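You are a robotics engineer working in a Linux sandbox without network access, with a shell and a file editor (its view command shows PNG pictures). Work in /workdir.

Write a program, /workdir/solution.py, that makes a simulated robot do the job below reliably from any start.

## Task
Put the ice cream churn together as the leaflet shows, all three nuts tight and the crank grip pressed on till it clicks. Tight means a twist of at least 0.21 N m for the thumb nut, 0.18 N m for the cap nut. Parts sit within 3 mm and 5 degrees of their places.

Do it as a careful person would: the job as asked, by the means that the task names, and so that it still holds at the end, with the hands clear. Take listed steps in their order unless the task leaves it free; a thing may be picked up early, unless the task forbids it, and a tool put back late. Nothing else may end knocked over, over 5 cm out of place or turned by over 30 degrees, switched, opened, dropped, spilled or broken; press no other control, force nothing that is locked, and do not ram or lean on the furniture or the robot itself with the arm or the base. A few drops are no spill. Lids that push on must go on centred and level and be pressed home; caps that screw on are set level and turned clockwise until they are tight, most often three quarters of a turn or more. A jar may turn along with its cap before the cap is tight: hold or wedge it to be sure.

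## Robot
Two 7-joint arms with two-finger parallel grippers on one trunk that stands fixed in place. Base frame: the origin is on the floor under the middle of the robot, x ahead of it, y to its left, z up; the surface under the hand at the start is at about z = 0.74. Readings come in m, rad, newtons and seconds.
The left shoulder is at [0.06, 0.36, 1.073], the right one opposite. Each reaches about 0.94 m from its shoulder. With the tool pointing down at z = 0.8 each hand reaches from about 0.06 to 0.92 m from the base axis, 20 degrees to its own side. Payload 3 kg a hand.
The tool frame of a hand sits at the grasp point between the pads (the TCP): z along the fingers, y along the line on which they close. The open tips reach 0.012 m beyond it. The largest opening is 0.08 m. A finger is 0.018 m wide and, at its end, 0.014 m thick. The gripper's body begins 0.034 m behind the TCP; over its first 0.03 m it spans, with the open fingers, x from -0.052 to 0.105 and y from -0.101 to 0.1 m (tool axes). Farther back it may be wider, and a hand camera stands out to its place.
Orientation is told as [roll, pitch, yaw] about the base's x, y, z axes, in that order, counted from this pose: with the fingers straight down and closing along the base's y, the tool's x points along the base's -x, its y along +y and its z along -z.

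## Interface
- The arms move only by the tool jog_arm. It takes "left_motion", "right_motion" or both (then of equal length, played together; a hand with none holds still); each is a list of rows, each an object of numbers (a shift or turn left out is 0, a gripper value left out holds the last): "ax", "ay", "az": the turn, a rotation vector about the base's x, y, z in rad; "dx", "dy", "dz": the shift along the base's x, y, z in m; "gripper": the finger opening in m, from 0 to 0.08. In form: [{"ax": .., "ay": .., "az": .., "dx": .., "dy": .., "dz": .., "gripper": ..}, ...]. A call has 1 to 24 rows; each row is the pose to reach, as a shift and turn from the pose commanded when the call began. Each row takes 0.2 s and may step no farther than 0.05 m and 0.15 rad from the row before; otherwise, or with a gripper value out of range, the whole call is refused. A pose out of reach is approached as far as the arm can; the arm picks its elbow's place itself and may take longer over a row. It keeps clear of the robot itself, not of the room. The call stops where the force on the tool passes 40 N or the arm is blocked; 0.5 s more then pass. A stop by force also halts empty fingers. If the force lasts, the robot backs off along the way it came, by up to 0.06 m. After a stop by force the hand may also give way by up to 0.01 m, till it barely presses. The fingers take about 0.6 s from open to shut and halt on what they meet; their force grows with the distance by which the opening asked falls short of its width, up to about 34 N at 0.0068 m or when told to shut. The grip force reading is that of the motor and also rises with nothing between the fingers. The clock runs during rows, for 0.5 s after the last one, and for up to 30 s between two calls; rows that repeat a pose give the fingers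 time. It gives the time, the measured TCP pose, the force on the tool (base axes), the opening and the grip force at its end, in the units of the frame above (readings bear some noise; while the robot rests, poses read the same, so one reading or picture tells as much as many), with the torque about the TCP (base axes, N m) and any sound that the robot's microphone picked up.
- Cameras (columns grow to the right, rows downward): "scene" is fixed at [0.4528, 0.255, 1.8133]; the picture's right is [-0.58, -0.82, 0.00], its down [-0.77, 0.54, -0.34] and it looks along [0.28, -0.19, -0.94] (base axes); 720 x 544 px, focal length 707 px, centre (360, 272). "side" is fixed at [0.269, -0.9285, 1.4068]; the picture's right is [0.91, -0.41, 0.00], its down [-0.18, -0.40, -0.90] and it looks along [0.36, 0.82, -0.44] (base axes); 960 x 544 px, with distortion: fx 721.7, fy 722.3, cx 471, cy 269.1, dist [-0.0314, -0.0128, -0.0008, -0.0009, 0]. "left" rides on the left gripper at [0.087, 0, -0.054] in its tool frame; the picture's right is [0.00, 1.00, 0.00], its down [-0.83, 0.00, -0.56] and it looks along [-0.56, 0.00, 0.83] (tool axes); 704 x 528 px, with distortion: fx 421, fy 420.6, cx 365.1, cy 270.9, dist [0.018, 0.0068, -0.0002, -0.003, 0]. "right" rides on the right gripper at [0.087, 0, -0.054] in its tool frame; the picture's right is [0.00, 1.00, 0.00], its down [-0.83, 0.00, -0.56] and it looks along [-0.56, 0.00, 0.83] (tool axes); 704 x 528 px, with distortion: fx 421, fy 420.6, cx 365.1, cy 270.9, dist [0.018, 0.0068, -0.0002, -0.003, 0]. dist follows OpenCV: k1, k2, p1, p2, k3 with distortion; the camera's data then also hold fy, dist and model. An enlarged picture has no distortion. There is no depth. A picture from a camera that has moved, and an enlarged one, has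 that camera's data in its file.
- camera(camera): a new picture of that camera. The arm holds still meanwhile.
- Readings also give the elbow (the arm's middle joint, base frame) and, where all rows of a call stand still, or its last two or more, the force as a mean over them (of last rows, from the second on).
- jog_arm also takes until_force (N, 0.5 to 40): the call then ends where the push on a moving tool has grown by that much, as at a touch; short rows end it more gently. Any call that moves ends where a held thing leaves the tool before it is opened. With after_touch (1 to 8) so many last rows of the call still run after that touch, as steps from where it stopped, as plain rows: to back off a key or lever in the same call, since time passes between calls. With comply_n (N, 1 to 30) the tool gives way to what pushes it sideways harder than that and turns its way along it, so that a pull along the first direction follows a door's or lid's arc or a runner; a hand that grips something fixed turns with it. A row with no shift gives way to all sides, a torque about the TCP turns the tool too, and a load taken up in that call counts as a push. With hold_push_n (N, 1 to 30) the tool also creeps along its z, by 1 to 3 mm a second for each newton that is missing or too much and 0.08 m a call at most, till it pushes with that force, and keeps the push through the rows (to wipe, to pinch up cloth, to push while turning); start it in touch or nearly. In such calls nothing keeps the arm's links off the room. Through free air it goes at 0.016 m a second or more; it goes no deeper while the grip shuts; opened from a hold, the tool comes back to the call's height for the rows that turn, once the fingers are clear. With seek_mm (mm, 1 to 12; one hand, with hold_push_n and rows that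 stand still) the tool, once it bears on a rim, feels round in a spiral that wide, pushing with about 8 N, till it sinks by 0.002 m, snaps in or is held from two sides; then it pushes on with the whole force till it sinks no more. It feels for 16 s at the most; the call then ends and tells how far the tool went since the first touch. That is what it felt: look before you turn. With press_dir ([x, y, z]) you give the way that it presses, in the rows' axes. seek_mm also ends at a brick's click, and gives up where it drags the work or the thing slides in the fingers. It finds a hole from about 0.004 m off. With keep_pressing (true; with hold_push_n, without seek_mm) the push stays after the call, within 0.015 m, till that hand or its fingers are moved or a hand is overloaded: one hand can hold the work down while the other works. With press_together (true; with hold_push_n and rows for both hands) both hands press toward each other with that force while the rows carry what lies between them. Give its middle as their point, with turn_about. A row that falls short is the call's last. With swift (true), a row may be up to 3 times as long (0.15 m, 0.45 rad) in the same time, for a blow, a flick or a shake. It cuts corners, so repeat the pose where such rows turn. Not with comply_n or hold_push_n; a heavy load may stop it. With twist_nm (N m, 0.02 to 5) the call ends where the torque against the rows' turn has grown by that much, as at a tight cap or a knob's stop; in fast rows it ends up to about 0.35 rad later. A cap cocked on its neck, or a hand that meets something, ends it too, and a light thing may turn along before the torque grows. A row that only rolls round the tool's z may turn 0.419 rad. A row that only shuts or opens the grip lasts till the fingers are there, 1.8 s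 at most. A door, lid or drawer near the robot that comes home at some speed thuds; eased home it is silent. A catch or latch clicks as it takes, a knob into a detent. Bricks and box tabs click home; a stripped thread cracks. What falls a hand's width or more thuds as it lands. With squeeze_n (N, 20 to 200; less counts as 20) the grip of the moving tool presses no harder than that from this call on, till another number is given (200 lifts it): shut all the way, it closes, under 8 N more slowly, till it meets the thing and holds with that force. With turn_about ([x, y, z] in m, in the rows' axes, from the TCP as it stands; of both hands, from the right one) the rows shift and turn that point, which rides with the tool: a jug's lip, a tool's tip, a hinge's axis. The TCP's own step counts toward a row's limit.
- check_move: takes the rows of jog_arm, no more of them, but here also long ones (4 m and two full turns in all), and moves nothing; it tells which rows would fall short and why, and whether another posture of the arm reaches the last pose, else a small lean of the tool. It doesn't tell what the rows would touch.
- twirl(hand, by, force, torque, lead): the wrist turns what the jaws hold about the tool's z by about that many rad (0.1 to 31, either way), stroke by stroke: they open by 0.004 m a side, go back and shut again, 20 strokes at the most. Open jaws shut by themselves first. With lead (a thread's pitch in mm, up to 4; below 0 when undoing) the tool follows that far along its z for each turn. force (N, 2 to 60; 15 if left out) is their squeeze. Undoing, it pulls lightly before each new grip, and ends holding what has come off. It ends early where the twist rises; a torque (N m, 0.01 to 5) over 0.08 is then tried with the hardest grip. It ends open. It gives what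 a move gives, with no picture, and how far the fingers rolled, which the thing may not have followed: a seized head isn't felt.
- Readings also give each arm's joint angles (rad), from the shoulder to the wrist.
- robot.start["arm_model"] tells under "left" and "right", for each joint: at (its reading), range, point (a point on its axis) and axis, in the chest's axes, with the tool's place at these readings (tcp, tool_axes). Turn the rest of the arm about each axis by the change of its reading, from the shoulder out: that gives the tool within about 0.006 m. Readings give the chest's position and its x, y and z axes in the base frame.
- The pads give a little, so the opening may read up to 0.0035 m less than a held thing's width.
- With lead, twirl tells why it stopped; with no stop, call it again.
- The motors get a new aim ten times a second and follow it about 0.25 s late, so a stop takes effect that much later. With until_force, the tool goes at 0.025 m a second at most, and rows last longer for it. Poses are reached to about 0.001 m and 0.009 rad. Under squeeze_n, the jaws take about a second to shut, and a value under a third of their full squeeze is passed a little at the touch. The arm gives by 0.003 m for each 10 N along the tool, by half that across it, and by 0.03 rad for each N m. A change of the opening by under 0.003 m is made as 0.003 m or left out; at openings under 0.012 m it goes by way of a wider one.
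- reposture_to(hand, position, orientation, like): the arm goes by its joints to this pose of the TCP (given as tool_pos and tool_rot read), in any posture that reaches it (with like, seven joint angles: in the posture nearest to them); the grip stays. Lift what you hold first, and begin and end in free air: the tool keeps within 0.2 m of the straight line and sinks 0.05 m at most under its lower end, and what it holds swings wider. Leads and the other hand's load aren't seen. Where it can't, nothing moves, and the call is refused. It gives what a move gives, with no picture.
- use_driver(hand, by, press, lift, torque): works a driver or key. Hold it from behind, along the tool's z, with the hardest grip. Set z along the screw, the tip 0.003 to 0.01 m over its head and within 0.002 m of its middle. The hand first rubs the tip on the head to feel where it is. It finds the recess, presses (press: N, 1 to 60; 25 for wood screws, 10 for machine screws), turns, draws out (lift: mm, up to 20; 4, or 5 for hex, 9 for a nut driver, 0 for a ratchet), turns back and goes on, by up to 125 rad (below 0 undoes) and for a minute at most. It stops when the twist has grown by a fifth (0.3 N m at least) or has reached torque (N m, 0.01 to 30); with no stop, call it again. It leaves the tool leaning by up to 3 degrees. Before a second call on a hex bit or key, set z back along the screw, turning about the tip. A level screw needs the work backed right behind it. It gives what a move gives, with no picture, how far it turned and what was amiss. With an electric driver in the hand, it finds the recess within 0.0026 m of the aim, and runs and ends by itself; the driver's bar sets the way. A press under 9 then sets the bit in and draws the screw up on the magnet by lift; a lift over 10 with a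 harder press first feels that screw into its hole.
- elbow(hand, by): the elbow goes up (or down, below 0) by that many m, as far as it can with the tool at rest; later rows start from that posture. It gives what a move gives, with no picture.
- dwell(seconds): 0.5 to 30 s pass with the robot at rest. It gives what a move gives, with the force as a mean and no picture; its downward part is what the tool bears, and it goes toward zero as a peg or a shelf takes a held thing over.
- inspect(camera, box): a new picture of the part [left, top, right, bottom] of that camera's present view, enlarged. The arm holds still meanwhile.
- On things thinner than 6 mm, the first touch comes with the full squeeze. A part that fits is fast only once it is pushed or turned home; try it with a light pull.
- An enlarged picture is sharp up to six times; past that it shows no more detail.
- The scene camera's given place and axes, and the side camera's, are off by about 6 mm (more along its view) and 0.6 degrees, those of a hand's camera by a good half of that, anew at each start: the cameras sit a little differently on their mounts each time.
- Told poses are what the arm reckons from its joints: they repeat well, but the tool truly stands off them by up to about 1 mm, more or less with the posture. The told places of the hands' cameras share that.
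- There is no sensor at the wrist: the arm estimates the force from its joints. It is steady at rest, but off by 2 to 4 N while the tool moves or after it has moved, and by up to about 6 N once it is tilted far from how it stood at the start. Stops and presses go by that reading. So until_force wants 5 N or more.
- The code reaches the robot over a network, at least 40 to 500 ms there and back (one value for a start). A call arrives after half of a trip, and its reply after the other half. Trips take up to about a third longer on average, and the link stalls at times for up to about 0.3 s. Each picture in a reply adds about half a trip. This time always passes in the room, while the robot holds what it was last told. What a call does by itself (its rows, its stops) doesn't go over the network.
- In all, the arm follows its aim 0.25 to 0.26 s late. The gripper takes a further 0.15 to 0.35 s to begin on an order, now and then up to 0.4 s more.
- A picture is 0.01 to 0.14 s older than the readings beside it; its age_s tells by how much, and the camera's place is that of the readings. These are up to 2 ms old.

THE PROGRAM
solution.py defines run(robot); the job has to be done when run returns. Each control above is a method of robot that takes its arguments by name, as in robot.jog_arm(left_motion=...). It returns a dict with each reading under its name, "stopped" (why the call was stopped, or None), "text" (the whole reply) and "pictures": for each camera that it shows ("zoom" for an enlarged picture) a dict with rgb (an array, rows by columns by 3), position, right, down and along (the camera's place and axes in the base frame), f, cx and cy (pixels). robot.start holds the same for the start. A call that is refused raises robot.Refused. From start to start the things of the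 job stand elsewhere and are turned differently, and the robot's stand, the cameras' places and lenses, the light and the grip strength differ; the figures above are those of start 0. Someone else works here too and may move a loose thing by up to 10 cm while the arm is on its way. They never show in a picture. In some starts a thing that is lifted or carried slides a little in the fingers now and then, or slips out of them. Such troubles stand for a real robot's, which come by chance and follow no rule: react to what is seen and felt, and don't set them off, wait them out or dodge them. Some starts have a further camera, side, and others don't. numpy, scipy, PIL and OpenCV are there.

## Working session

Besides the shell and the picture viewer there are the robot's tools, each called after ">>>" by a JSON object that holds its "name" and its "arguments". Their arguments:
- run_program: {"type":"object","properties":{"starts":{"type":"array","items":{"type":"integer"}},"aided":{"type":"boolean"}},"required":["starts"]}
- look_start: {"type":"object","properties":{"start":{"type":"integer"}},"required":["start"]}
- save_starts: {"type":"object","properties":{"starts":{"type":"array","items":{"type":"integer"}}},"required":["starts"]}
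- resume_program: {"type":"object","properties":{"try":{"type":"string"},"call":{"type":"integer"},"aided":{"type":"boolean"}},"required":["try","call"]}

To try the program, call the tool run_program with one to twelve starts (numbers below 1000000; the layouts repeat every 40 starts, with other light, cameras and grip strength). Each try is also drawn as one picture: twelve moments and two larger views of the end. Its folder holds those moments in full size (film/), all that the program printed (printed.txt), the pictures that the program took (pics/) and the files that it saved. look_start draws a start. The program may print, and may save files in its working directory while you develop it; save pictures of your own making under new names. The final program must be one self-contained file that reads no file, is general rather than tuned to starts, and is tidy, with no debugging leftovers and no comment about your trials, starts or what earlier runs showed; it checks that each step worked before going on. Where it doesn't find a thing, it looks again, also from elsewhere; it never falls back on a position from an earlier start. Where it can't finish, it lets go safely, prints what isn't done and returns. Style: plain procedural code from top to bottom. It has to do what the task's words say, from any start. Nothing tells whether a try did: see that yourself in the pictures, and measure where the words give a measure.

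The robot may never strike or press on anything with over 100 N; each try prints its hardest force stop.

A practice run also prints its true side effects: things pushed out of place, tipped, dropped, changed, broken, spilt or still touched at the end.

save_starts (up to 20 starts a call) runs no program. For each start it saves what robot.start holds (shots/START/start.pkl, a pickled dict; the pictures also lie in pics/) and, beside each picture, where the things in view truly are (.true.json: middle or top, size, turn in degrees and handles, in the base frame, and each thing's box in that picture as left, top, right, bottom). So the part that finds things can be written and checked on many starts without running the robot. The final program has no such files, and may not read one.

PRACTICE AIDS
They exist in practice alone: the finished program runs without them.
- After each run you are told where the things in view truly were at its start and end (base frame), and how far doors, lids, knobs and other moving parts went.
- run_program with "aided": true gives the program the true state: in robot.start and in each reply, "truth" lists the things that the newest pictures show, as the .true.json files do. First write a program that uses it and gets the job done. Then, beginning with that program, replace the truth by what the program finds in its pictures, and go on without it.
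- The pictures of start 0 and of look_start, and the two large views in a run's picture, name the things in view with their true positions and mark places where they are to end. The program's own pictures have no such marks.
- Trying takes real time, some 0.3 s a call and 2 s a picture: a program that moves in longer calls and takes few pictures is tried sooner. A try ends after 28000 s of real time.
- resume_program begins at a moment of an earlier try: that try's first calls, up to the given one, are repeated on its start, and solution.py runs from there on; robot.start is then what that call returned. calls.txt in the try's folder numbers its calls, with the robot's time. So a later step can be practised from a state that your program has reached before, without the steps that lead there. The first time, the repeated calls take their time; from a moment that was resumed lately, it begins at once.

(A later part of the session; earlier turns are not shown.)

```bash
cd /workdir; ls; ls src dev; wc -l src/*; cat src/10_geometry.py src/20_shapes.py src/30_fit.py src/35_find.py
```

```text
dev
pics
runs
shots
show.py
solution.py
src
start0
dev:
base0.py
data.py
ds.py
k2.py
kin.py
mk
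mont.py
ov.py
pr
rec.py
straight.py
sv.pkl
test_find.py
test_plan.py
tune.py
viz.py

src:
10_geometry.py
20_shapes.py
30_fit.py
35_find.py
40_motion.py
50_look.py
60_plan.py
70_handle.py
80_steps.py
90_run.py
   48 src/10_geometry.py
  124 src/20_shapes.py
  165 src/30_fit.py
   88 src/35_find.py
  177 src/40_motion.py
  148 src/50_look.py
  167 src/60_plan.py
  147 src/70_handle.py
  286 src/80_steps.py
   21 src/90_run.py
 1371 total
"""Puts the ice cream churn together as its leaflet shows.

The left arm assembles. The right arm brings over what the left cannot reach
and holds the crank while the cap nut is tightened. Parts are found by fitting
the edges of their known shapes to the pictures of the hand cameras.
"""
import itertools

import cv2
import numpy as np
from scipy.spatial import ConvexHull, cKDTree
from scipy.spatial.transform import Rotation

# ---------------------------------------------------------------- frames

TABLE = 0.74
DOWN = np.diag([-1.0, 1.0, -1.0, 1.0])
inv = np.linalg.inv
norm = np.linalg.norm


def frame(position=(0, 0, 0), turn=(0, 0, 0)):
    pose = np.eye(4)
    pose[:3, :3] = Rotation.from_rotvec(turn).as_matrix()
    pose[:3, 3] = position
    return pose


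def upright(x, y, z, yaw=0.0):
    return frame((x, y, z), (0, 0, yaw))


def apply(pose, points):
    return np.asarray(points, float) @ pose[:3, :3].T + pose[:3, 3]


def turn_of(pose):
    return Rotation.from_matrix(pose[:3, :3]).as_rotvec()


def yaw_of(pose):
    return np.arctan2(pose[1, 0], pose[0, 0])


def wrap(angle, period=2 * np.pi):
    return (angle + period / 2) % period - period / 2


# ---------------------------------------------------------------- shapes of the parts (given in mm)
# A part's frame has its origin under its middle, z up and x along its length.


def loop(corners, z):
    corners = np.vstack([corners, corners[:1]])
    return np.c_[corners, np.full(len(corners), z)] / 1000


def circle(radius, z, x=0.0, sides=36, lobes=0.0):
    angles = np.arange(sides) * 2 * np.pi / sides
    radii = radius + lobes * np.cos(6 * angles)
    return loop(np.c_[x + radii * np.cos(angles), radii * np.sin(angles)], z)


def oblong(half_x, half_y, z, x=0.0, cut=0.01):
    half = np.array([(half_x, cut - half_y), (half_x, half_y - cut), (half_x - cut, half_y), (cut - half_x, half_y)])
    return loop(np.vstack([half, -half]) + (x, 0), z)


def turned(profile, x=0.0, sides=24):
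    return [circle(radius, z, x, sides) for radius, z in profile]


def spaced(lines, count):
    """So many points, evenly spread along the lines, with their tangents."""
    starts = np.vstack([line[:-1] for line in lines])
    spans = np.vstack([np.diff(line, axis=0) for line in lines])
    lengths = norm(spans, axis=1) + 1e-9
    ends = np.cumsum(lengths)
    along = (np.arange(count) + 0.5) * ends[-1] / count
    index = np.searchsorted(ends, along)
    tangents = spans[index] / lengths[index, None]
    return starts[index] + spans[index] - tangents * (ends[index] - along)[:, None], tangents


def solid(rings):
    corners = np.vstack(rings)
    return corners, np.unique(ConvexHull(corners).equations.round(7), axis=0)


def shape(bodies=(), lines=(), masks=()):
    """bodies are convex stacks of rings that show their outline, masks only hide, lines are further edges."""
    rings = []
    for body in (*bodies, *masks):
        for low, high in zip(body, body[1:]):
            count = int(abs(high[0, 2] - low[0, 2]) / 0.008) + 2
            rings += [low + (high - low) * share for share in np.linspace(0, 1, count)]
    length = sum(norm(np.diff(ring, axis=0), axis=1).sum() for ring in rings)
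    cloud = spaced(rings, int(length / 0.004))[0]
    footprint = loop(1000 * cloud[ConvexHull(cloud[:, :2]).vertices, :2], 0)
    return dict(solids=[solid(body) for body in bodies], masks=[solid(body) for body in masks],
                lines=list(lines), cloud=cloud, footprint=footprint)


STUD_X = 0.096
PIN_X = 0.0547


def crank_plate(z):
    head, end = circle(13.8, z, 0, 12)[3:10], circle(10.9, z, 54.5, 12)[[9, 10, 11, 0, 1, 2, 3]]
    return np.vstack([head, end, head[:1]])


def tub_shape():
    bodies = [turned([(78, 0), (86, 96.8)], sides=48)]
    for x in (-96, 96):
        bodies += [[oblong(12, 12, z, x, 1) for z in (59, 136)], turned([(3, 136), (3, 160), (2, 162)], x, 12)]
    return shape(bodies, [circle(86, 96.8, sides=48), circle(76, 96.8, sides=48)])


def dasher_shape(foot, sides=()):
    bodies = [turned([(7, foot), (7, 132)]), [oblong(4.3, 4.3, z) for z in (132, 141)],
              turned([(3, 141), (3, 151), (2, 153)], sides=12)]
    for side in sides:
        bodies.append([oblong(4.2, 2.5, z, side * 33.8) for z in (20, 81)])
        bodies += [[oblong(12, 2.5, z + up, side * 18.5) for up in (0, 8.5)] for z in (20, 46.2, 72.5)]
    return shape(bodies, [circle(7, 132), oblong(4.3, 4.3, 141)])


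THUMB_NUT = shape(masks=[[circle(12.5, z, lobes=0.95) for z in (4.3, 15)], turned([(9, 0), (9, 4.3)])],
                  lines=[circle(13.1, 14.7, lobes=0.95), circle(13.1, 4.3, lobes=0.95), circle(3.35, 15, lobes=0.25)])
SHAPES = {
    "tub": tub_shape(),
    "canister": shape(masks=[turned([(44.9, 0), (44.9, 100)], sides=48)],
                      lines=[circle(44.9, 100, sides=48), circle(42.4, 100, sides=48)]),
    "dasher": dasher_shape(19, (-1, 1)),
    "stand": shape([turned([(40, 0), (40, 21), (8, 21)], sides=36)], [circle(40, 21)]),
    "lid": shape([turned([(47, 6.6), (47, 10.1)], sides=48), turned([(15.7, 10.1), (15.7, 25)])],
                 [circle(15.7, 25), circle(7.6, 25)]),
    "bridge": shape([[oblong(112, 16, z, cut=6) for z in (0.5, 12)]],
                    [oblong(112, 16, 12, cut=6), circle(8.2, 12), circle(3.75, 12, -96), circle(3.75, 12, 96)]),
    "first nut": THUMB_NUT,
    "second nut": THUMB_NUT,
    "crank": shape([[crank_plate(0), crank_plate(11.5)], turned([(4, 11.5), (4, 34.6), (2.9, 37)], 54.7, 12)],
                   [crank_plate(11.5), oblong(4.75, 4.75, 11.5)]),
    "cap nut": shape([[circle(12.8, 0, lobes=0.95), circle(12.8, 17, lobes=0.95), circle(4, 21)]],
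                     [circle(12.8, 17, lobes=0.95)]),
    "grip": shape([turned([(10.4, 0), (10.4, 12.2), (12.9, 30.5), (12, 41.6), (9.6, 44.5), (6.5, 46)])]),
}
SHAFT = dasher_shape(110)
STUD = shape([turned([(3, 148), (3, 160), (2, 162)], sides=12)], [circle(2, 162)])

PAD_EDGES = np.array([[(5.9, 40, 11.7), (5.9, 50.3, 11.7)], [(8.5, 40, -5), (8.5, 49.3, -5)],
                      [(-8.5, 40, -5), (-8.5, 48, -5)], [(-8.5, 40, -5), (-8.5, 40, 1)],
                      [(8.5, 49.3, -5), (8.5, 49.3, 9)], [(8.5, 48, -5), (-8.5, 48, -5)],
                      [(8.5, 54, -5), (8.5, 54, 9)]]) / 1000
OPEN_PADS = dict(lines=[edge * (1, side, 1) for edge in PAD_EDGES for side in (-1, 1)], solids=[], masks=[])


def hand_boxes(opening):
    """Lower and upper corners, in the tool's frame, of the fingers (first four), body, camera and wrist."""
    inner = 500 * opening
    finger = np.array([[(-9, inner, -5), (9, inner + 14, 12)], [(-11, inner + 8, -34), (11, inner + 27, -5)]])
    rest = np.array([[(-23, -102, -100), (23, 102, -34)], [(-30, -65, -100), (30, 65, -50)],
                     [(-53, -28, -100), (-30, 28, -45)], [(23, -17, -90), (108, 17, -35)],
                     [(-37, -100, -155), (37, 100, -100)], [(-48, -48, -260), (48, 48, -100)]])
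    return np.sort(np.vstack([finger, finger * (1, -1, 1), rest]), axis=1) / 1000


def box_corners(boxes):
    return np.array([[(box[i, 0], box[j, 1], box[k, 2]) for i, j, k in np.ndindex(2, 2, 2)] for box in boxes])


# ---------------------------------------------------------------- fitting shapes to pictures

MOUNT = frame((0.0866, 0, -0.0535)) @ frame(turn=(0, -0.5966, 0)) @ frame(turn=(0, 0, np.pi / 2))


def prepare(shot, camera):
    """A picture with its camera's pose, its colour gradients and a field of edge directions."""
    rgb = cv2.GaussianBlur(shot["rgb"].astype(np.float32), (0, 0), 1.0)
    level = cv2.GaussianBlur(rgb, (0, 0), 4.0) + 12
    sharp = rgb - 0.7 * cv2.GaussianBlur(rgb, (0, 0), 3.0)
    gradients = []
    for order in ((1, 0), (0, 1)):
        gradient = cv2.Sobel(sharp, cv2.CV_32F, *order, scale=1 / 8) / level
        grey = gradient.mean(2, keepdims=True)
        gradients.append(np.dstack([grey, 1.5 * (gradient - grey)]))
    gx, gy = gradients
    xx, yy, xy = (gx * gx).sum(2), (gy * gy).sum(2), (gx * gy).sum(2)
    tensor = np.dstack([xx - yy, 2 * xy, xx + yy])
    field = tensor[..., :2] / (tensor[..., 2:] + 0.012 ** 2)
    return dict(rgb=rgb, tensor=tensor, field={0: field}, camera=camera, blockers=[],
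                f=shot["f"], centre=np.array([shot["cx"], shot["cy"]]))


def pixels(picture, points):
    """Where points, given in the camera's frame, show in its picture."""
    return picture["centre"] + picture["f"] * points[..., :2] / np.maximum(points[..., 2:], 1e-3)


def project(picture, points):
    return pixels(picture, apply(inv(picture["camera"]), points))


def sample(image, places):
    """The image's values at a table of places."""
    places = places.astype(np.float32)
    return np.concatenate([cv2.remap(image, places[first:first + 30000], None, cv2.INTER_LINEAR)
                           for first in range(0, len(places), 30000)])


def hidden(points, eye, solids):
    """Which points one of the convex solids hides from the eye."""
    covered = np.zeros(len(points), bool)
    for _, planes in solids:
        here = points @ planes[:, :3].T + planes[:, 3] + 0.0002
        there = planes[:, :3] @ eye + planes[:, 3] + 0.0002
        crossing = here / (here - there + 1e-12)
        covered |= np.where(here > there, crossing, 0).max(1).clip(0) < np.where(here > there, 1, crossing).min(1)
    return covered


def edges(shape, pose, picture, count=300):
    """Points and tangents, in the shape's frame, along the edges that the picture should show, and their share."""
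    to_camera = inv(picture["camera"]) @ pose
    lines = list(shape["lines"])
    for corners, _ in shape["solids"]:
        order = cv2.convexHull(pixels(picture, apply(to_camera, corners)).astype(np.float32), returnPoints=False)
        lines.append(corners[np.r_[order.ravel(), order[0]]])
    points, tangents = spaced(lines, count)
    seen = ~hidden(points, inv(to_camera)[:3, 3], shape["solids"] + shape["masks"])
    facing = seen.sum()
    for solids, place in picture["blockers"]:
        seen &= ~hidden(apply(inv(place) @ pose, points), apply(inv(place), picture["camera"][:3, 3]), solids)
    place = pixels(picture, apply(to_camera, points))
    seen &= ((place > 3) & (place < np.array(picture["rgb"].shape[1::-1]) - 4)).all(1)
    return points[seen], tangents[seen], seen.sum() / max(facing, 1)


def places_and_normals(picture, points, tangents):
    place = pixels(picture, points)
    way = pixels(picture, points + 1e-4 * tangents) - place
    way /= norm(way, axis=-1, keepdims=True) + 1e-9
    return place, way[..., ::-1] * (1, -1)


def agreement(image, normals):
    """How strongly edges, read from a tensor or a field, run across the given normals."""
    return image[..., 0] * (normals[..., 0] ** 2 - normals[..., 1] ** 2) + image[..., 1] * 2 * normals.prod(-1)


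def offsets(spans, steps):
    """A grid of small motions, as poses, over shifts and turns of up to the given spans."""
    axes = [np.arange(-(span // step), span // step + 1) * step for span, step in zip(spans, steps)]
    grid = np.stack(np.meshgrid(*axes, indexing="ij"), -1).reshape(-1, 6)
    poses = np.tile(np.eye(4), (len(grid), 1, 1))
    poses[:, :3, :3] = Rotation.from_rotvec(grid[:, 3:]).as_matrix()
    poses[:, :3, 3] = grid[:, :3]
    return poses


def search(shape, pose, picture, candidates, step):
    """The merit of each candidate pose, all of them close to the given one."""
    points, tangents, share = edges(shape, pose, picture, 200)
    if len(points) < 12:
        return np.zeros(len(candidates))
    blur = 0.5 * step * picture["f"] / norm(pose[:3, 3] - picture["camera"][:3, 3])
    blur = round(2 * max(blur, 0.8)) / 2
    fields = picture["field"]
    if blur not in fields:
        fields[blur] = cv2.GaussianBlur(fields[0], (0, 0), blur) * np.hypot(1, blur / 1.2)
    to_camera = (inv(picture["camera"]) @ candidates).astype(np.float32)
    turns = to_camera[:, :3, :3].transpose(0, 2, 1)
    place, normals = places_and_normals(picture, points @ turns + to_camera[:, None, :3, 3], tangents @ turns)
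    return share * agreement(sample(fields[blur], place), normals).clip(-0.3, 1).mean(1)


def nearest_edges(shape, pose, picture, window):
    """For each edge point: how far off the picture's edge lies (m), its strength and its lever on the pose."""
    points, tangents, _ = edges(shape, pose, picture, 500)
    if len(points) < 12:
        return np.zeros(0), np.zeros(0), np.zeros((0, 6))
    to_camera = inv(picture["camera"]) @ pose
    seen = apply(to_camera, points)
    place, normals = places_and_normals(picture, seen, tangents @ to_camera[:3, :3].T)
    pixel = seen[:, 2] / picture["f"]
    reach = max(window / np.median(pixel), 1.5)
    steps = np.arange(-np.ceil(1.6 * reach) - 1, np.ceil(1.6 * reach) + 2)
    tensor = sample(picture["tensor"], place[:, None] + steps[:, None] * normals[:, None])
    power = agreement(tensor, normals[:, None]).clip(0)
    size = np.sqrt(power)
    peaks = (size[:, 1:-1] >= size[:, :-2]) & (size[:, 1:-1] > size[:, 2:])
    strength = peaks * (power / (tensor[..., 2] + 0.012 ** 2))[:, 1:-1]
    best = (strength * size[:, 1:-1] ** 0.5 * np.exp(-(steps[1:-1] / reach) ** 2)).argmax(1)
    rows = np.arange(len(points))
    before, top, after = (size[rows, best + k] for k in range(3))
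    miss = (steps[best + 1] + 0.5 * (after - before) / np.maximum(2 * top - before - after, 1e-9)) * pixel
    push = np.c_[normals, -(normals * seen[:, :2]).sum(1) / seen[:, 2]] @ to_camera[:3, :3]
    return miss, strength[rows, best], np.c_[push, np.cross(points, push)]


def refine(shape, pose, picture, spread, basis=None, window=0.0015):
    """Moves a pose until the shape's edges lie on those of the picture; gives it with a score from 0 to 1.

    spread is the pose's uncertainty in shift and turn, along the axes of basis (default: its own).
    """
    basis = pose if basis is None else basis
    inner, spread, motion = inv(basis) @ pose, np.maximum(spread, 1e-7), np.zeros(6)
    for scale in (1, 0.7, 0.5, 0.35, 0.25, 0.25):
        pose = basis @ frame(motion[:3], motion[3:]) @ inner
        miss, strength, lever = nearest_edges(shape, pose, picture, window * scale)
        if len(miss) < 12:
            return pose, 0.0
        push = lever[:, :3] @ inner[:3, :3].T
        lever = np.c_[push, lever[:, 3:] @ inner[:3, :3].T + np.cross(inner[:3, 3], push)] * spread
        change = np.zeros(6)
        for _ in range(4):
            left = miss - lever @ change
            weight = strength / (1 + (left / (0.5 * window * scale)) ** 2) ** 2 / (0.4 * window) ** 2
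            change = np.linalg.solve((lever.T * weight) @ lever + np.eye(6), (lever.T * weight) @ miss - motion / spread)
        motion = motion + change * spread
    slack = max(0.3 * window, 1.2 * norm(pose[:3, 3] - picture["camera"][:3, 3]) / picture["f"])
    score = np.mean(strength * np.exp(-((miss - lever @ change) / slack) ** 2))
    return basis @ frame(motion[:3], motion[3:]) @ inner, score


def fit(shape, guess, picture, spans, step=0.001, basis=None, spread=None):
    """Searches round a guess, as far as the spans of shift and turn along the axes of basis, and refines the best."""
    basis = guess if basis is None else basis
    points = apply(inv(basis) @ guess, edges(shape, guess, picture)[0])
    levers = [max(norm(np.cross(axis, points), axis=1).max(initial=0), 0.004) for axis in np.eye(3)]
    motions = offsets(spans, [step] * 3 + [1.2 * step / lever for lever in levers])
    best = basis @ motions[search(shape, guess, picture, basis @ motions @ inv(basis) @ guess, step).argmax()]
    spread = np.maximum(np.multiply(spans, 0.5), (0.0003, 0.0003, 0.0003, 0, 0, 0)) if spread is None else spread
    return refine(shape, best @ inv(basis) @ guess, picture, spread, best, max(0.0015, 1.5 * step))


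# ---------------------------------------------------------------- finding parts on the table

def spots(radius, z, count=6):
    return circle(radius, z, sides=count)[:-1]


def points_mm(*points):
    return np.array(points) / 1000


# For each part: its colour, points on it that show this colour, the turn after which it looks the same
# (0 if it is round) and the step in which its turn is tried. Larger parts come first.
LOOKS = {
    "tub": ("red", points_mm(*[(x, y, 134) for x in (-102, -90, 90, 102) for y in (-7, 7)]), 180, 5),
    "bridge": ("red", points_mm(*[(x, y, 12) for x in (-104, -55, -20, 20, 55, 104) for y in (-9, 9)]), 180, 3),
    "canister": ("steel", spots(36, 100, 10), 0, 1),
    "lid": ("cream", spots(38, 10, 10), 0, 1),
    "dasher": ("cream", points_mm(*[(x, 0, 81) for x in (-33, -24, -15, 15, 24, 33)]), 180, 12),
    "crank": ("red", points_mm((-9, 0, 11), (10, 8, 11), (10, -8, 11), (28, 0, 11), (42, 7, 11), (42, -7, 11)), 360, 8),
    "first nut": ("brass", spots(8, 14), 60, 20),
    "second nut": ("brass", spots(8, 14), 60, 20),
    "cap nut": ("black", spots(8, 18), 60, 20),
    "grip": ("brown", np.vstack([spots(7, 42, 4), spots(5, 15, 4)]), 0, 1),
}
DASHER_FOOT = 0.004


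def colour_mask(picture, colour):
    """Where the picture has this colour, judged against the wood of the table, which fills most of it."""
    logs = np.log(picture["rgb"] + 6)
    tint = np.dstack([logs.mean(2), logs[..., 0] - logs[..., 1], logs[..., 1] - logs[..., 2]])
    light, red, yellow = np.moveaxis(tint - np.median(tint[60:350:4, ::4].reshape(-1, 3), axis=0), 2, 0)
    mask = {"wood": (abs(red) < 0.1) & (abs(yellow) < 0.1),
            "red": red > 0.22,
            "steel": (red < -0.09) & (yellow < -0.2),
            "cream": (red < -0.06) & (yellow < -0.06) & (light > -0.9),
            "brass": (yellow > 0.18) & (red < 0.25),
            "black": (light < -0.3) & (red < -0.05) & (yellow < -0.12),
            "brown": (light < -0.4) & (red > -0.1) & (red < 0.25)}[colour]
    return cv2.dilate(mask.astype(np.float32), np.ones((3, 3)))


def seen_past(picture, *left_out):
    """The picture, told that the fingers and all known things but these may hide what is looked for."""
    blockers = [(SHAPES[name]["solids"] + SHAPES[name]["masks"], pose)
                for name, pose in things.items() if name not in left_out]
    return dict(picture, blockers=picture["blockers"] + blockers)


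def locate(name, guess, picture, span=0.006, turn=0.1):
    """Fits a standing part to a picture, from a guess that may be off by span and turn."""
    turn = turn if LOOKS[name][2] else 0
    spans = np.array([span, span, 0, 0, 0, turn])
    return fit(SHAPES[name], guess, seen_past(picture, name), spans, max(span / 8, 0.001), spread=spans / 2)


def find(name, picture):
    """Searches all of the table in a picture for a standing part; gives its likeliest pose and a score."""
    colour, keys, period, turn_step = LOOKS[name]
    view = seen_past(picture, name)
    mask, wood = colour_mask(picture, colour), colour_mask(picture, "wood")
    around = 1.05 * spaced([SHAPES[name]["footprint"]], 16)[0]
    around *= 1 + 0.008 / norm(around, axis=1, keepdims=True)
    foot = TABLE + (DASHER_FOOT if name == "dasher" else 0)
    x, y = np.meshgrid(np.arange(0.53, 1.0, 0.004), np.arange(-0.42, 0.68, 0.004))
    grid = np.c_[x.ravel(), y.ravel(), np.full(x.size, foot)]
    tried = []
    for yaw in np.radians(np.arange(0, max(period, 1), turn_step)):
        places = grid
        for image, points, least in ((mask, keys[:2], 0.4), (mask, keys, 0.72), (wood, around, 0.45)):
            if len(places):
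                shown = project(picture, places[:, None] + apply(upright(0, 0, 0, yaw), points))
                places = places[sample(image, shown).mean(1) > least]
        for solids, pose in view["blockers"]:
            tops = apply(inv(pose), places + (0, 0, keys[0, 2]))
            places = places[~hidden(tops, apply(inv(pose), picture["camera"][:3, 3]), solids)]
        tiles = np.floor(places[:, :2] / 0.04) @ (1, 100)
        for tile in np.unique(tiles):
            candidates = np.tile(upright(0, 0, 0, yaw), (np.sum(tiles == tile), 1, 1))
            candidates[:, :3, 3] = places[tiles == tile]
            merit = search(SHAPES[name], candidates[len(candidates) // 2], view, candidates, 0.004)
            tried.append((merit.max(), candidates[merit.argmax()]))
    tried.sort(key=lambda entry: -entry[0])
    fits = [locate(name, pose, picture, 0.005, np.radians(turn_step)) for _, pose in tried[:8]]
    fits = [(pose, score * edges(SHAPES[name], pose, view)[2]) for pose, score in fits]
    return max(fits, key=lambda fit: fit[1], default=(None, 0.0))
```

```bash
cd /workdir; cat src/40_motion.py src/50_look.py
```

```text
# ---------------------------------------------------------------- moving the arms

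SHOULDERS = {"left": np.array([0.06, 0.36, 1.073]), "right": np.array([0.06, -0.36, 1.073])}
SIGN = {"left": 1, "right": -1}
OTHER = {"left": "right", "right": "left"}
REACH = 0.706
ROW_KEYS = ("dx", "dy", "dz", "ax", "ay", "az")

state = {}
things = {}


def send(control, **arguments):
    reply = getattr(state["robot"], control)(**arguments)
    if "left_tool_pos" in reply:
        state["readings"] = reply
    state["heard"] += "".join(line for line in reply["text"].splitlines() if line.startswith("heard"))
    return reply


def reading(hand, name):
    return state["readings"][hand + "_" + name]


def tool(hand):
    return frame(reading(hand, "tool_pos"), Rotation.from_euler("xyz", reading(hand, "tool_rot")).as_rotvec()) @ DOWN


def hand_pose(x, y, z, yaw=0.0, pitch=0.0):
    """A tool pose with the fingers down; a pitch below 0 swings them away from the camera's side."""
    return upright(x, y, z, yaw) @ frame(turn=(0, pitch, 0)) @ DOWN


def shifted(pose, dx=0.0, dy=0.0, dz=0.0):
    return frame((dx, dy, dz)) @ pose


def heading(hand, pose):
    way = pose[:3, 3] - SHOULDERS[hand]
    return np.arctan2(way[1], way[0])


def stretch(hand, pose):
    """How far the arm has to stretch from its shoulder to its wrist for this pose of the tool."""
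    way = pose[:3, 3] - 0.207 * pose[:3, 2] - SHOULDERS[hand]
    along = way @ pose[:3, 2]
    return np.hypot(along, norm(way - along * pose[:3, 2]) - 0.088)


def yaw_and_lean(pose):
    axis = np.cross((0, 0, -1.0), pose[:3, 2])
    lean = axis * np.arctan2(norm(axis), -pose[2, 2]) / max(norm(axis), 1e-9)
    return yaw_of(frame(turn=-lean) @ pose @ DOWN), lean


def wrist_turn(hand, pose):
    """The tool's yaw, counted from the middle of the wrist's range, which spans 2.86 rad either way."""
    return wrap(yaw_and_lean(pose)[0] - heading(hand, pose) + SIGN[hand] * 0.785)


def between(hand, start, end, step=0.045):
    """Poses from start to end, turning the way round that stays within the wrist's range."""
    yaws = [wrist_turn(hand, pose) + heading(hand, pose) - SIGN[hand] * 0.785 for pose in (start, end)]
    first, last = (np.r_[pose[:3, 3], yaw_and_lean(pose)[1], yaw] for pose, yaw in zip((start, end), yaws))
    change = last - first
    count = int(max(norm(change[:3]) / step, norm(change[3:6]) / 0.14 + abs(change[6]) / 0.14)) + 1
    steps = (first + change * (index + 1) / count for index in range(count))
    return [frame(values[:3], values[3:6]) @ upright(0, 0, 0, values[6]) @ DOWN for values in steps]


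def row(start, end):
    return dict(zip(ROW_KEYS, map(float, np.r_[end[:3, 3] - start[:3, 3], turn_of(end @ inv(start))])))


def jog(hand, rows, **options):
    return send("jog_arm", **{hand + "_motion": rows}, **options)


def follow(hand, poses, opening=None, **options):
    """Moves the tool through the poses; gives the last reply, which tells of a stop."""
    poses = [tool(hand)] + list(poses)
    for first in range(0, len(poses) - 1, 20):
        rows = [row(poses[first], pose) for pose in poses[first + 1:first + 21]]
        if opening is not None:
            rows = [dict(values, gripper=opening) for values in rows]
        reply = jog(hand, rows, **options)
        if reply["stopped"]:
            break
    return reply


def move(hand, target, step=0.045, **options):
    return follow(hand, between(hand, tool(hand), target, step), **options)


def settle(hand, target):
    """Takes out what a move has left of error."""
    for _ in range(3):
        error = inv(tool(hand)) @ target
        if norm(error[:3, 3]) < 0.0006 and norm(turn_of(error)) < 0.004:
            break
        move(hand, target)


def grip(hand, opening):
    jog(hand, [dict(gripper=float(opening))])
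    return reading(hand, "opening")


# ---------------------------------------------------------------- keeping clear

def obstacles(*left_out):
    """Points on all known things, and on a slope behind them that stands for the leaflet."""
    clouds = [apply(pose, SHAPES[name]["cloud"]) for name, pose in things.items() if name not in left_out]
    y, height = np.meshgrid(np.arange(-0.4, 0.5, 0.02), np.arange(0, 0.28, 0.02))
    clouds.append(np.c_[state["back"] + 0.7 * height.ravel(), y.ravel(), TABLE + height.ravel()])
    return np.vstack(clouds)


def clearance(pose, boxes, cloud):
    """The least distance (up to 0.04 m) from boxes that ride with the pose to the points."""
    points = apply(inv(pose), cloud)
    points = points[((points > boxes[:, 0].min(0) - 0.04) & (points < boxes[:, 1].max(0) + 0.04)).all(1)]
    outside = np.maximum(boxes[:, None, 0] - points, points - boxes[:, None, 1]).clip(0)
    return np.sqrt((outside ** 2).sum(2).min(initial=0.04 ** 2))


def load_boxes(hand):
    """The hand's boxes, with one more for what it holds."""
    boxes = hand_boxes(max(reading(hand, "opening"), 0.0))
    if hand in state["held"]:
        name, in_hand = state["held"][hand]
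        points = apply(in_hand, SHAPES[name]["cloud"])
        boxes = np.vstack([boxes, [[points.min(0), points.max(0)]]])
    return boxes


def within_reach(hand, pose):
    """The pose, drawn toward the shoulder as far as it takes to reach it."""
    back = -0.005 * np.array([np.cos(heading(hand, pose)), np.sin(heading(hand, pose))])
    while stretch(hand, pose) > REACH + 0.004:
        pose = shifted(pose, *back)
    return pose


def route(hand, target, opening):
    """The lowest way up, across and down to the target that passes everything with room to spare."""
    start = tool(hand)
    boxes = np.vstack([load_boxes(hand), hand_boxes(opening or 0.0)])
    cloud = obstacles(*[name for name, _ in state["held"].values()])
    lowest = max(start[2, 3], target[2, 3], TABLE + 0.06)
    for height in np.arange(lowest, max(lowest, 1.1) + 0.01, 0.02):
        up, over = (within_reach(hand, shifted(pose, dz=height - pose[2, 3])) for pose in (start, target))
        room = min([0.025] + [clearance(pose, boxes, cloud) - 0.002 for pose in (start, target) if pose[2, 3] > height - 0.01])
        if all(clearance(pose, boxes, cloud) >= max(room, 0.012) for pose in [up] + between(hand, up, over, 0.015)):
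            break
    poses = []
    for first, last in ((start, up), (up, over), (over, target)):
        if norm(first - last) > 0.003 or last is target:
            poses += between(hand, first, last, 0.03 if hand in state["held"] else 0.045) + [last]
    return poses


def travel(hand, target, opening=None):
    """Goes through free air to the target, which has open room above it."""
    reply = follow(hand, route(hand, target, opening), opening)
    if reply["stopped"] and "fingers" not in reply["stopped"] and hand not in state["held"]:
        raise RuntimeError("the %s arm was stopped on its way: %s" % (hand, reply["stopped"]))
    return reply


def park(hand):
    target = hand_pose(0.47, SIGN[hand] * 0.42, 1.03)
    if norm(tool(hand) - target) > 0.05:
        travel(hand, target)


# ---------------------------------------------------------------- looking

VIEWPOINTS = [("left", 0.58, 0.16, 1.12, 0), ("right", 0.60, -0.14, 1.06, 0), ("left", 0.58, 0.38, 1.10, 0),
              ("left", 0.72, 0.36, 1.06, -1.2), ("right", 0.72, -0.12, 1.06, 1.0), ("left", 0.54, 0.10, 1.02, 0),
              ("right", 0.74, -0.16, 1.04, 0), ("left", 0.74, 0.42, 1.06, 0)]


def look(hand, points=None):
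    """A picture from a hand's camera: all of its view, or enlarged on the given points."""
    lens = state["robot"].start["pictures"][hand]
    size = np.array(lens["rgb"].shape[1::-1])
    middle, half = size / 2, size / 2
    if points is not None:
        seen = apply(inv(tool(hand) @ state["mount"][hand]), points)
        place = pixels(dict(f=lens["f"], centre=np.array([lens["cx"], lens["cy"]])), seen).clip(0, size)
        margin = 0.014 * lens["f"] / max(seen[:, 2].mean(), 0.05)
        half = size * np.clip(max((np.ptp(place, axis=0) / 2 + margin) / size), 0.1, 0.5)
        middle = np.clip((place.min(0) + place.max(0)) / 2, half, size - half)
    shot = send("inspect", camera=hand, box=[int(edge) for edge in np.r_[middle - half, middle + half]])["pictures"]["zoom"]
    axes = Rotation.from_matrix(np.array([shot["right"], shot["down"], shot["along"]]).T)
    pose = frame(shot["position"], axes.as_rotvec()) @ inv(MOUNT)
    picture = dict(prepare(shot, pose @ state["mount"][hand]), tool=pose)
    for boxes, place in ((hand_boxes(reading(hand, "opening"))[:4], pose),
                         (hand_boxes(reading(OTHER[hand], "opening")), tool(OTHER[hand]))):
        picture["blockers"].append(([solid([corners]) for corners in box_corners(boxes)], place))
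    if hand in state["held"]:
        name, in_hand = state["held"][hand]
        things[name] = pose @ in_hand
    return picture


def look_at(hand, name):
    return look(hand, apply(things[name], SHAPES[name]["cloud"]))


def calibrate(hand):
    """Finds, once, how the camera really sits on the hand, from the edges of the open pads."""
    for _, x, y, z, yaw in [viewpoint for viewpoint in VIEWPOINTS if viewpoint[0] == hand]:
        if state["mount"][hand] is MOUNT:
            travel(hand, hand_pose(x, y, z, yaw), 0.08)
            picture = dict(look(hand, apply(tool(hand), np.vstack(OPEN_PADS["lines"]))), camera=MOUNT, blockers=[])
            shifts = offsets((0.01, 0.01, 0.014, 0, 0, 0), [0.001] * 6)
            pose = shifts[search(OPEN_PADS, np.eye(4), picture, shifts, 0.001).argmax()]
            pose, score = refine(OPEN_PADS, pose, picture, [0.004] * 3 + [0.006] * 3, pose @ MOUNT, 0.001)
            note("calibrate", hand, score)  #D
            if score > 0.5:
                state["mount"][hand] = inv(pose) @ MOUNT
    if state["mount"][hand] is MOUNT:
        raise RuntimeError("the %s camera does not show the pads" % hand)


def recognise(names, picture):
    """Enters those of the named parts that the picture shows on the table."""
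    for name in names:
        pose, score = find(name, picture)
        note("find", name, score, pose)  #D
        if score > 0.52:
            things[name] = pose
            if name == "tub":
                things[name] = upright(*pose[:3, 3], wrap(yaw_of(pose) + np.pi / 2, np.pi) - np.pi / 2)
            if name == "dasher":
                things["stand"] = upright(*pose[:2, 3], TABLE)
            state["back"] = max(state["back"], apply(pose, SHAPES[name]["footprint"])[:, 0].max() + 0.02)


def survey(names):
    """Looks over the table, from one place after another, until the named parts are found."""
    for hand, x, y, z, yaw in VIEWPOINTS:
        missing = [name for name in names if name not in things]
        if not missing:
            return
        if hand in state["held"]:
            continue
        park(OTHER[hand])
        calibrate(hand)
        travel(hand, hand_pose(x, y, z, yaw), 0.08)
        recognise(missing, look(hand))
    missing = [name for name in names if name not in things]
    if missing:
        raise RuntimeError("the %s is nowhere to be seen" % " and the ".join(missing))


def look_closely(hand, name):
    """Measures a standing part and what stands round it; searches for the part if it is gone, and tells so."""
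    pose, score = locate(name, things[name], look_at(hand, name), 0.012, 0.15)
    note("close", name, score, pose, off=pose[:3, 3] - things[name][:3, 3])  #D
    picture = look(hand)
    if score < (0.25 if name == "tub" else 0.4):
        del things[name]
        recognise([name], picture)
        survey([name])
        return False
    update(name, pose)
    for other in [other for other in things if other in LOOKS and other != name and other not in state["seated"]]:
        if edges(SHAPES[other], things[other], seen_past(picture, other))[2] > 0.5:
            pose, score = locate(other, things[other], picture, 0.008)
            note("  near", other, score, pose, off=pose[:3, 3] - things[other][:3, 3])  #D
            if score > 0.5:
                update(other, pose)
    return True


def update(name, pose):
    """Gives a part its measured pose, and moves along what is joined to it."""
    joined = [name]
    if name == "tub" or name in state["seated"]:
        joined = ["tub"] + state["seated"]
    elif name == "dasher":
        joined.append("stand")
    change = pose @ inv(things[name])
    for part in joined:
        things[part] = change @ things[part]


def track_churn(hand):
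    """Measures where the churn stands now, by its bridge once that is on; tells whether it was seen."""
    name = "bridge" if "bridge" in state["seated"] else "tub"
    pose, score = locate(name, things[name], look(hand), 0.005, 0.03)
    note("track", name, score, pose, off=pose[:3, 3] - things[name][:3, 3])  #D
    if score > 0.25:
        update(name, pose)
    return score > 0.25


def measure_shaft(hand, lean):
    """Measures how the dasher, which stands loosely in its socket, leans and is turned."""
    picture = seen_past(look(hand, apply(things["dasher"], SHAFT["cloud"])), "dasher")
    pose, score = fit(SHAFT, things["dasher"], picture, (0, 0, 0, lean, lean, 0.2), 0.0007)
    note("shaft", "dasher", score, pose, off=apply(pose, (0, 0, .14)) - apply(things["dasher"], (0, 0, .14)))  #D
    if score > 0.25:
        things["dasher"] = pose
    return score > 0.25


def measure_held(hand):
    """Measures how the part sits in the fingers, where it may have slid or swung."""
    name, in_hand = state["held"][hand]
    picture = look(hand, apply(tool(hand) @ in_hand, SHAPES[name]["cloud"]))
    pose, score = fit(SHAPES[name], things[name], seen_past(picture, name), (0.005, 0, 0.005, 0, 0.12, 0),
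                      basis=picture["tool"], spread=(0.001, 0.0002, 0.001, 0.005, 0.02, 0.005))
    change = inv(picture["tool"]) @ pose @ inv(in_hand)  #D
    note("held", name, score, pose, off=change[:3, 3], turn=turn_of(change))  #D
    if score > 0.3:
        state["held"][hand] = name, inv(picture["tool"]) @ pose
        things[name] = pose
    return score > 0.3
```

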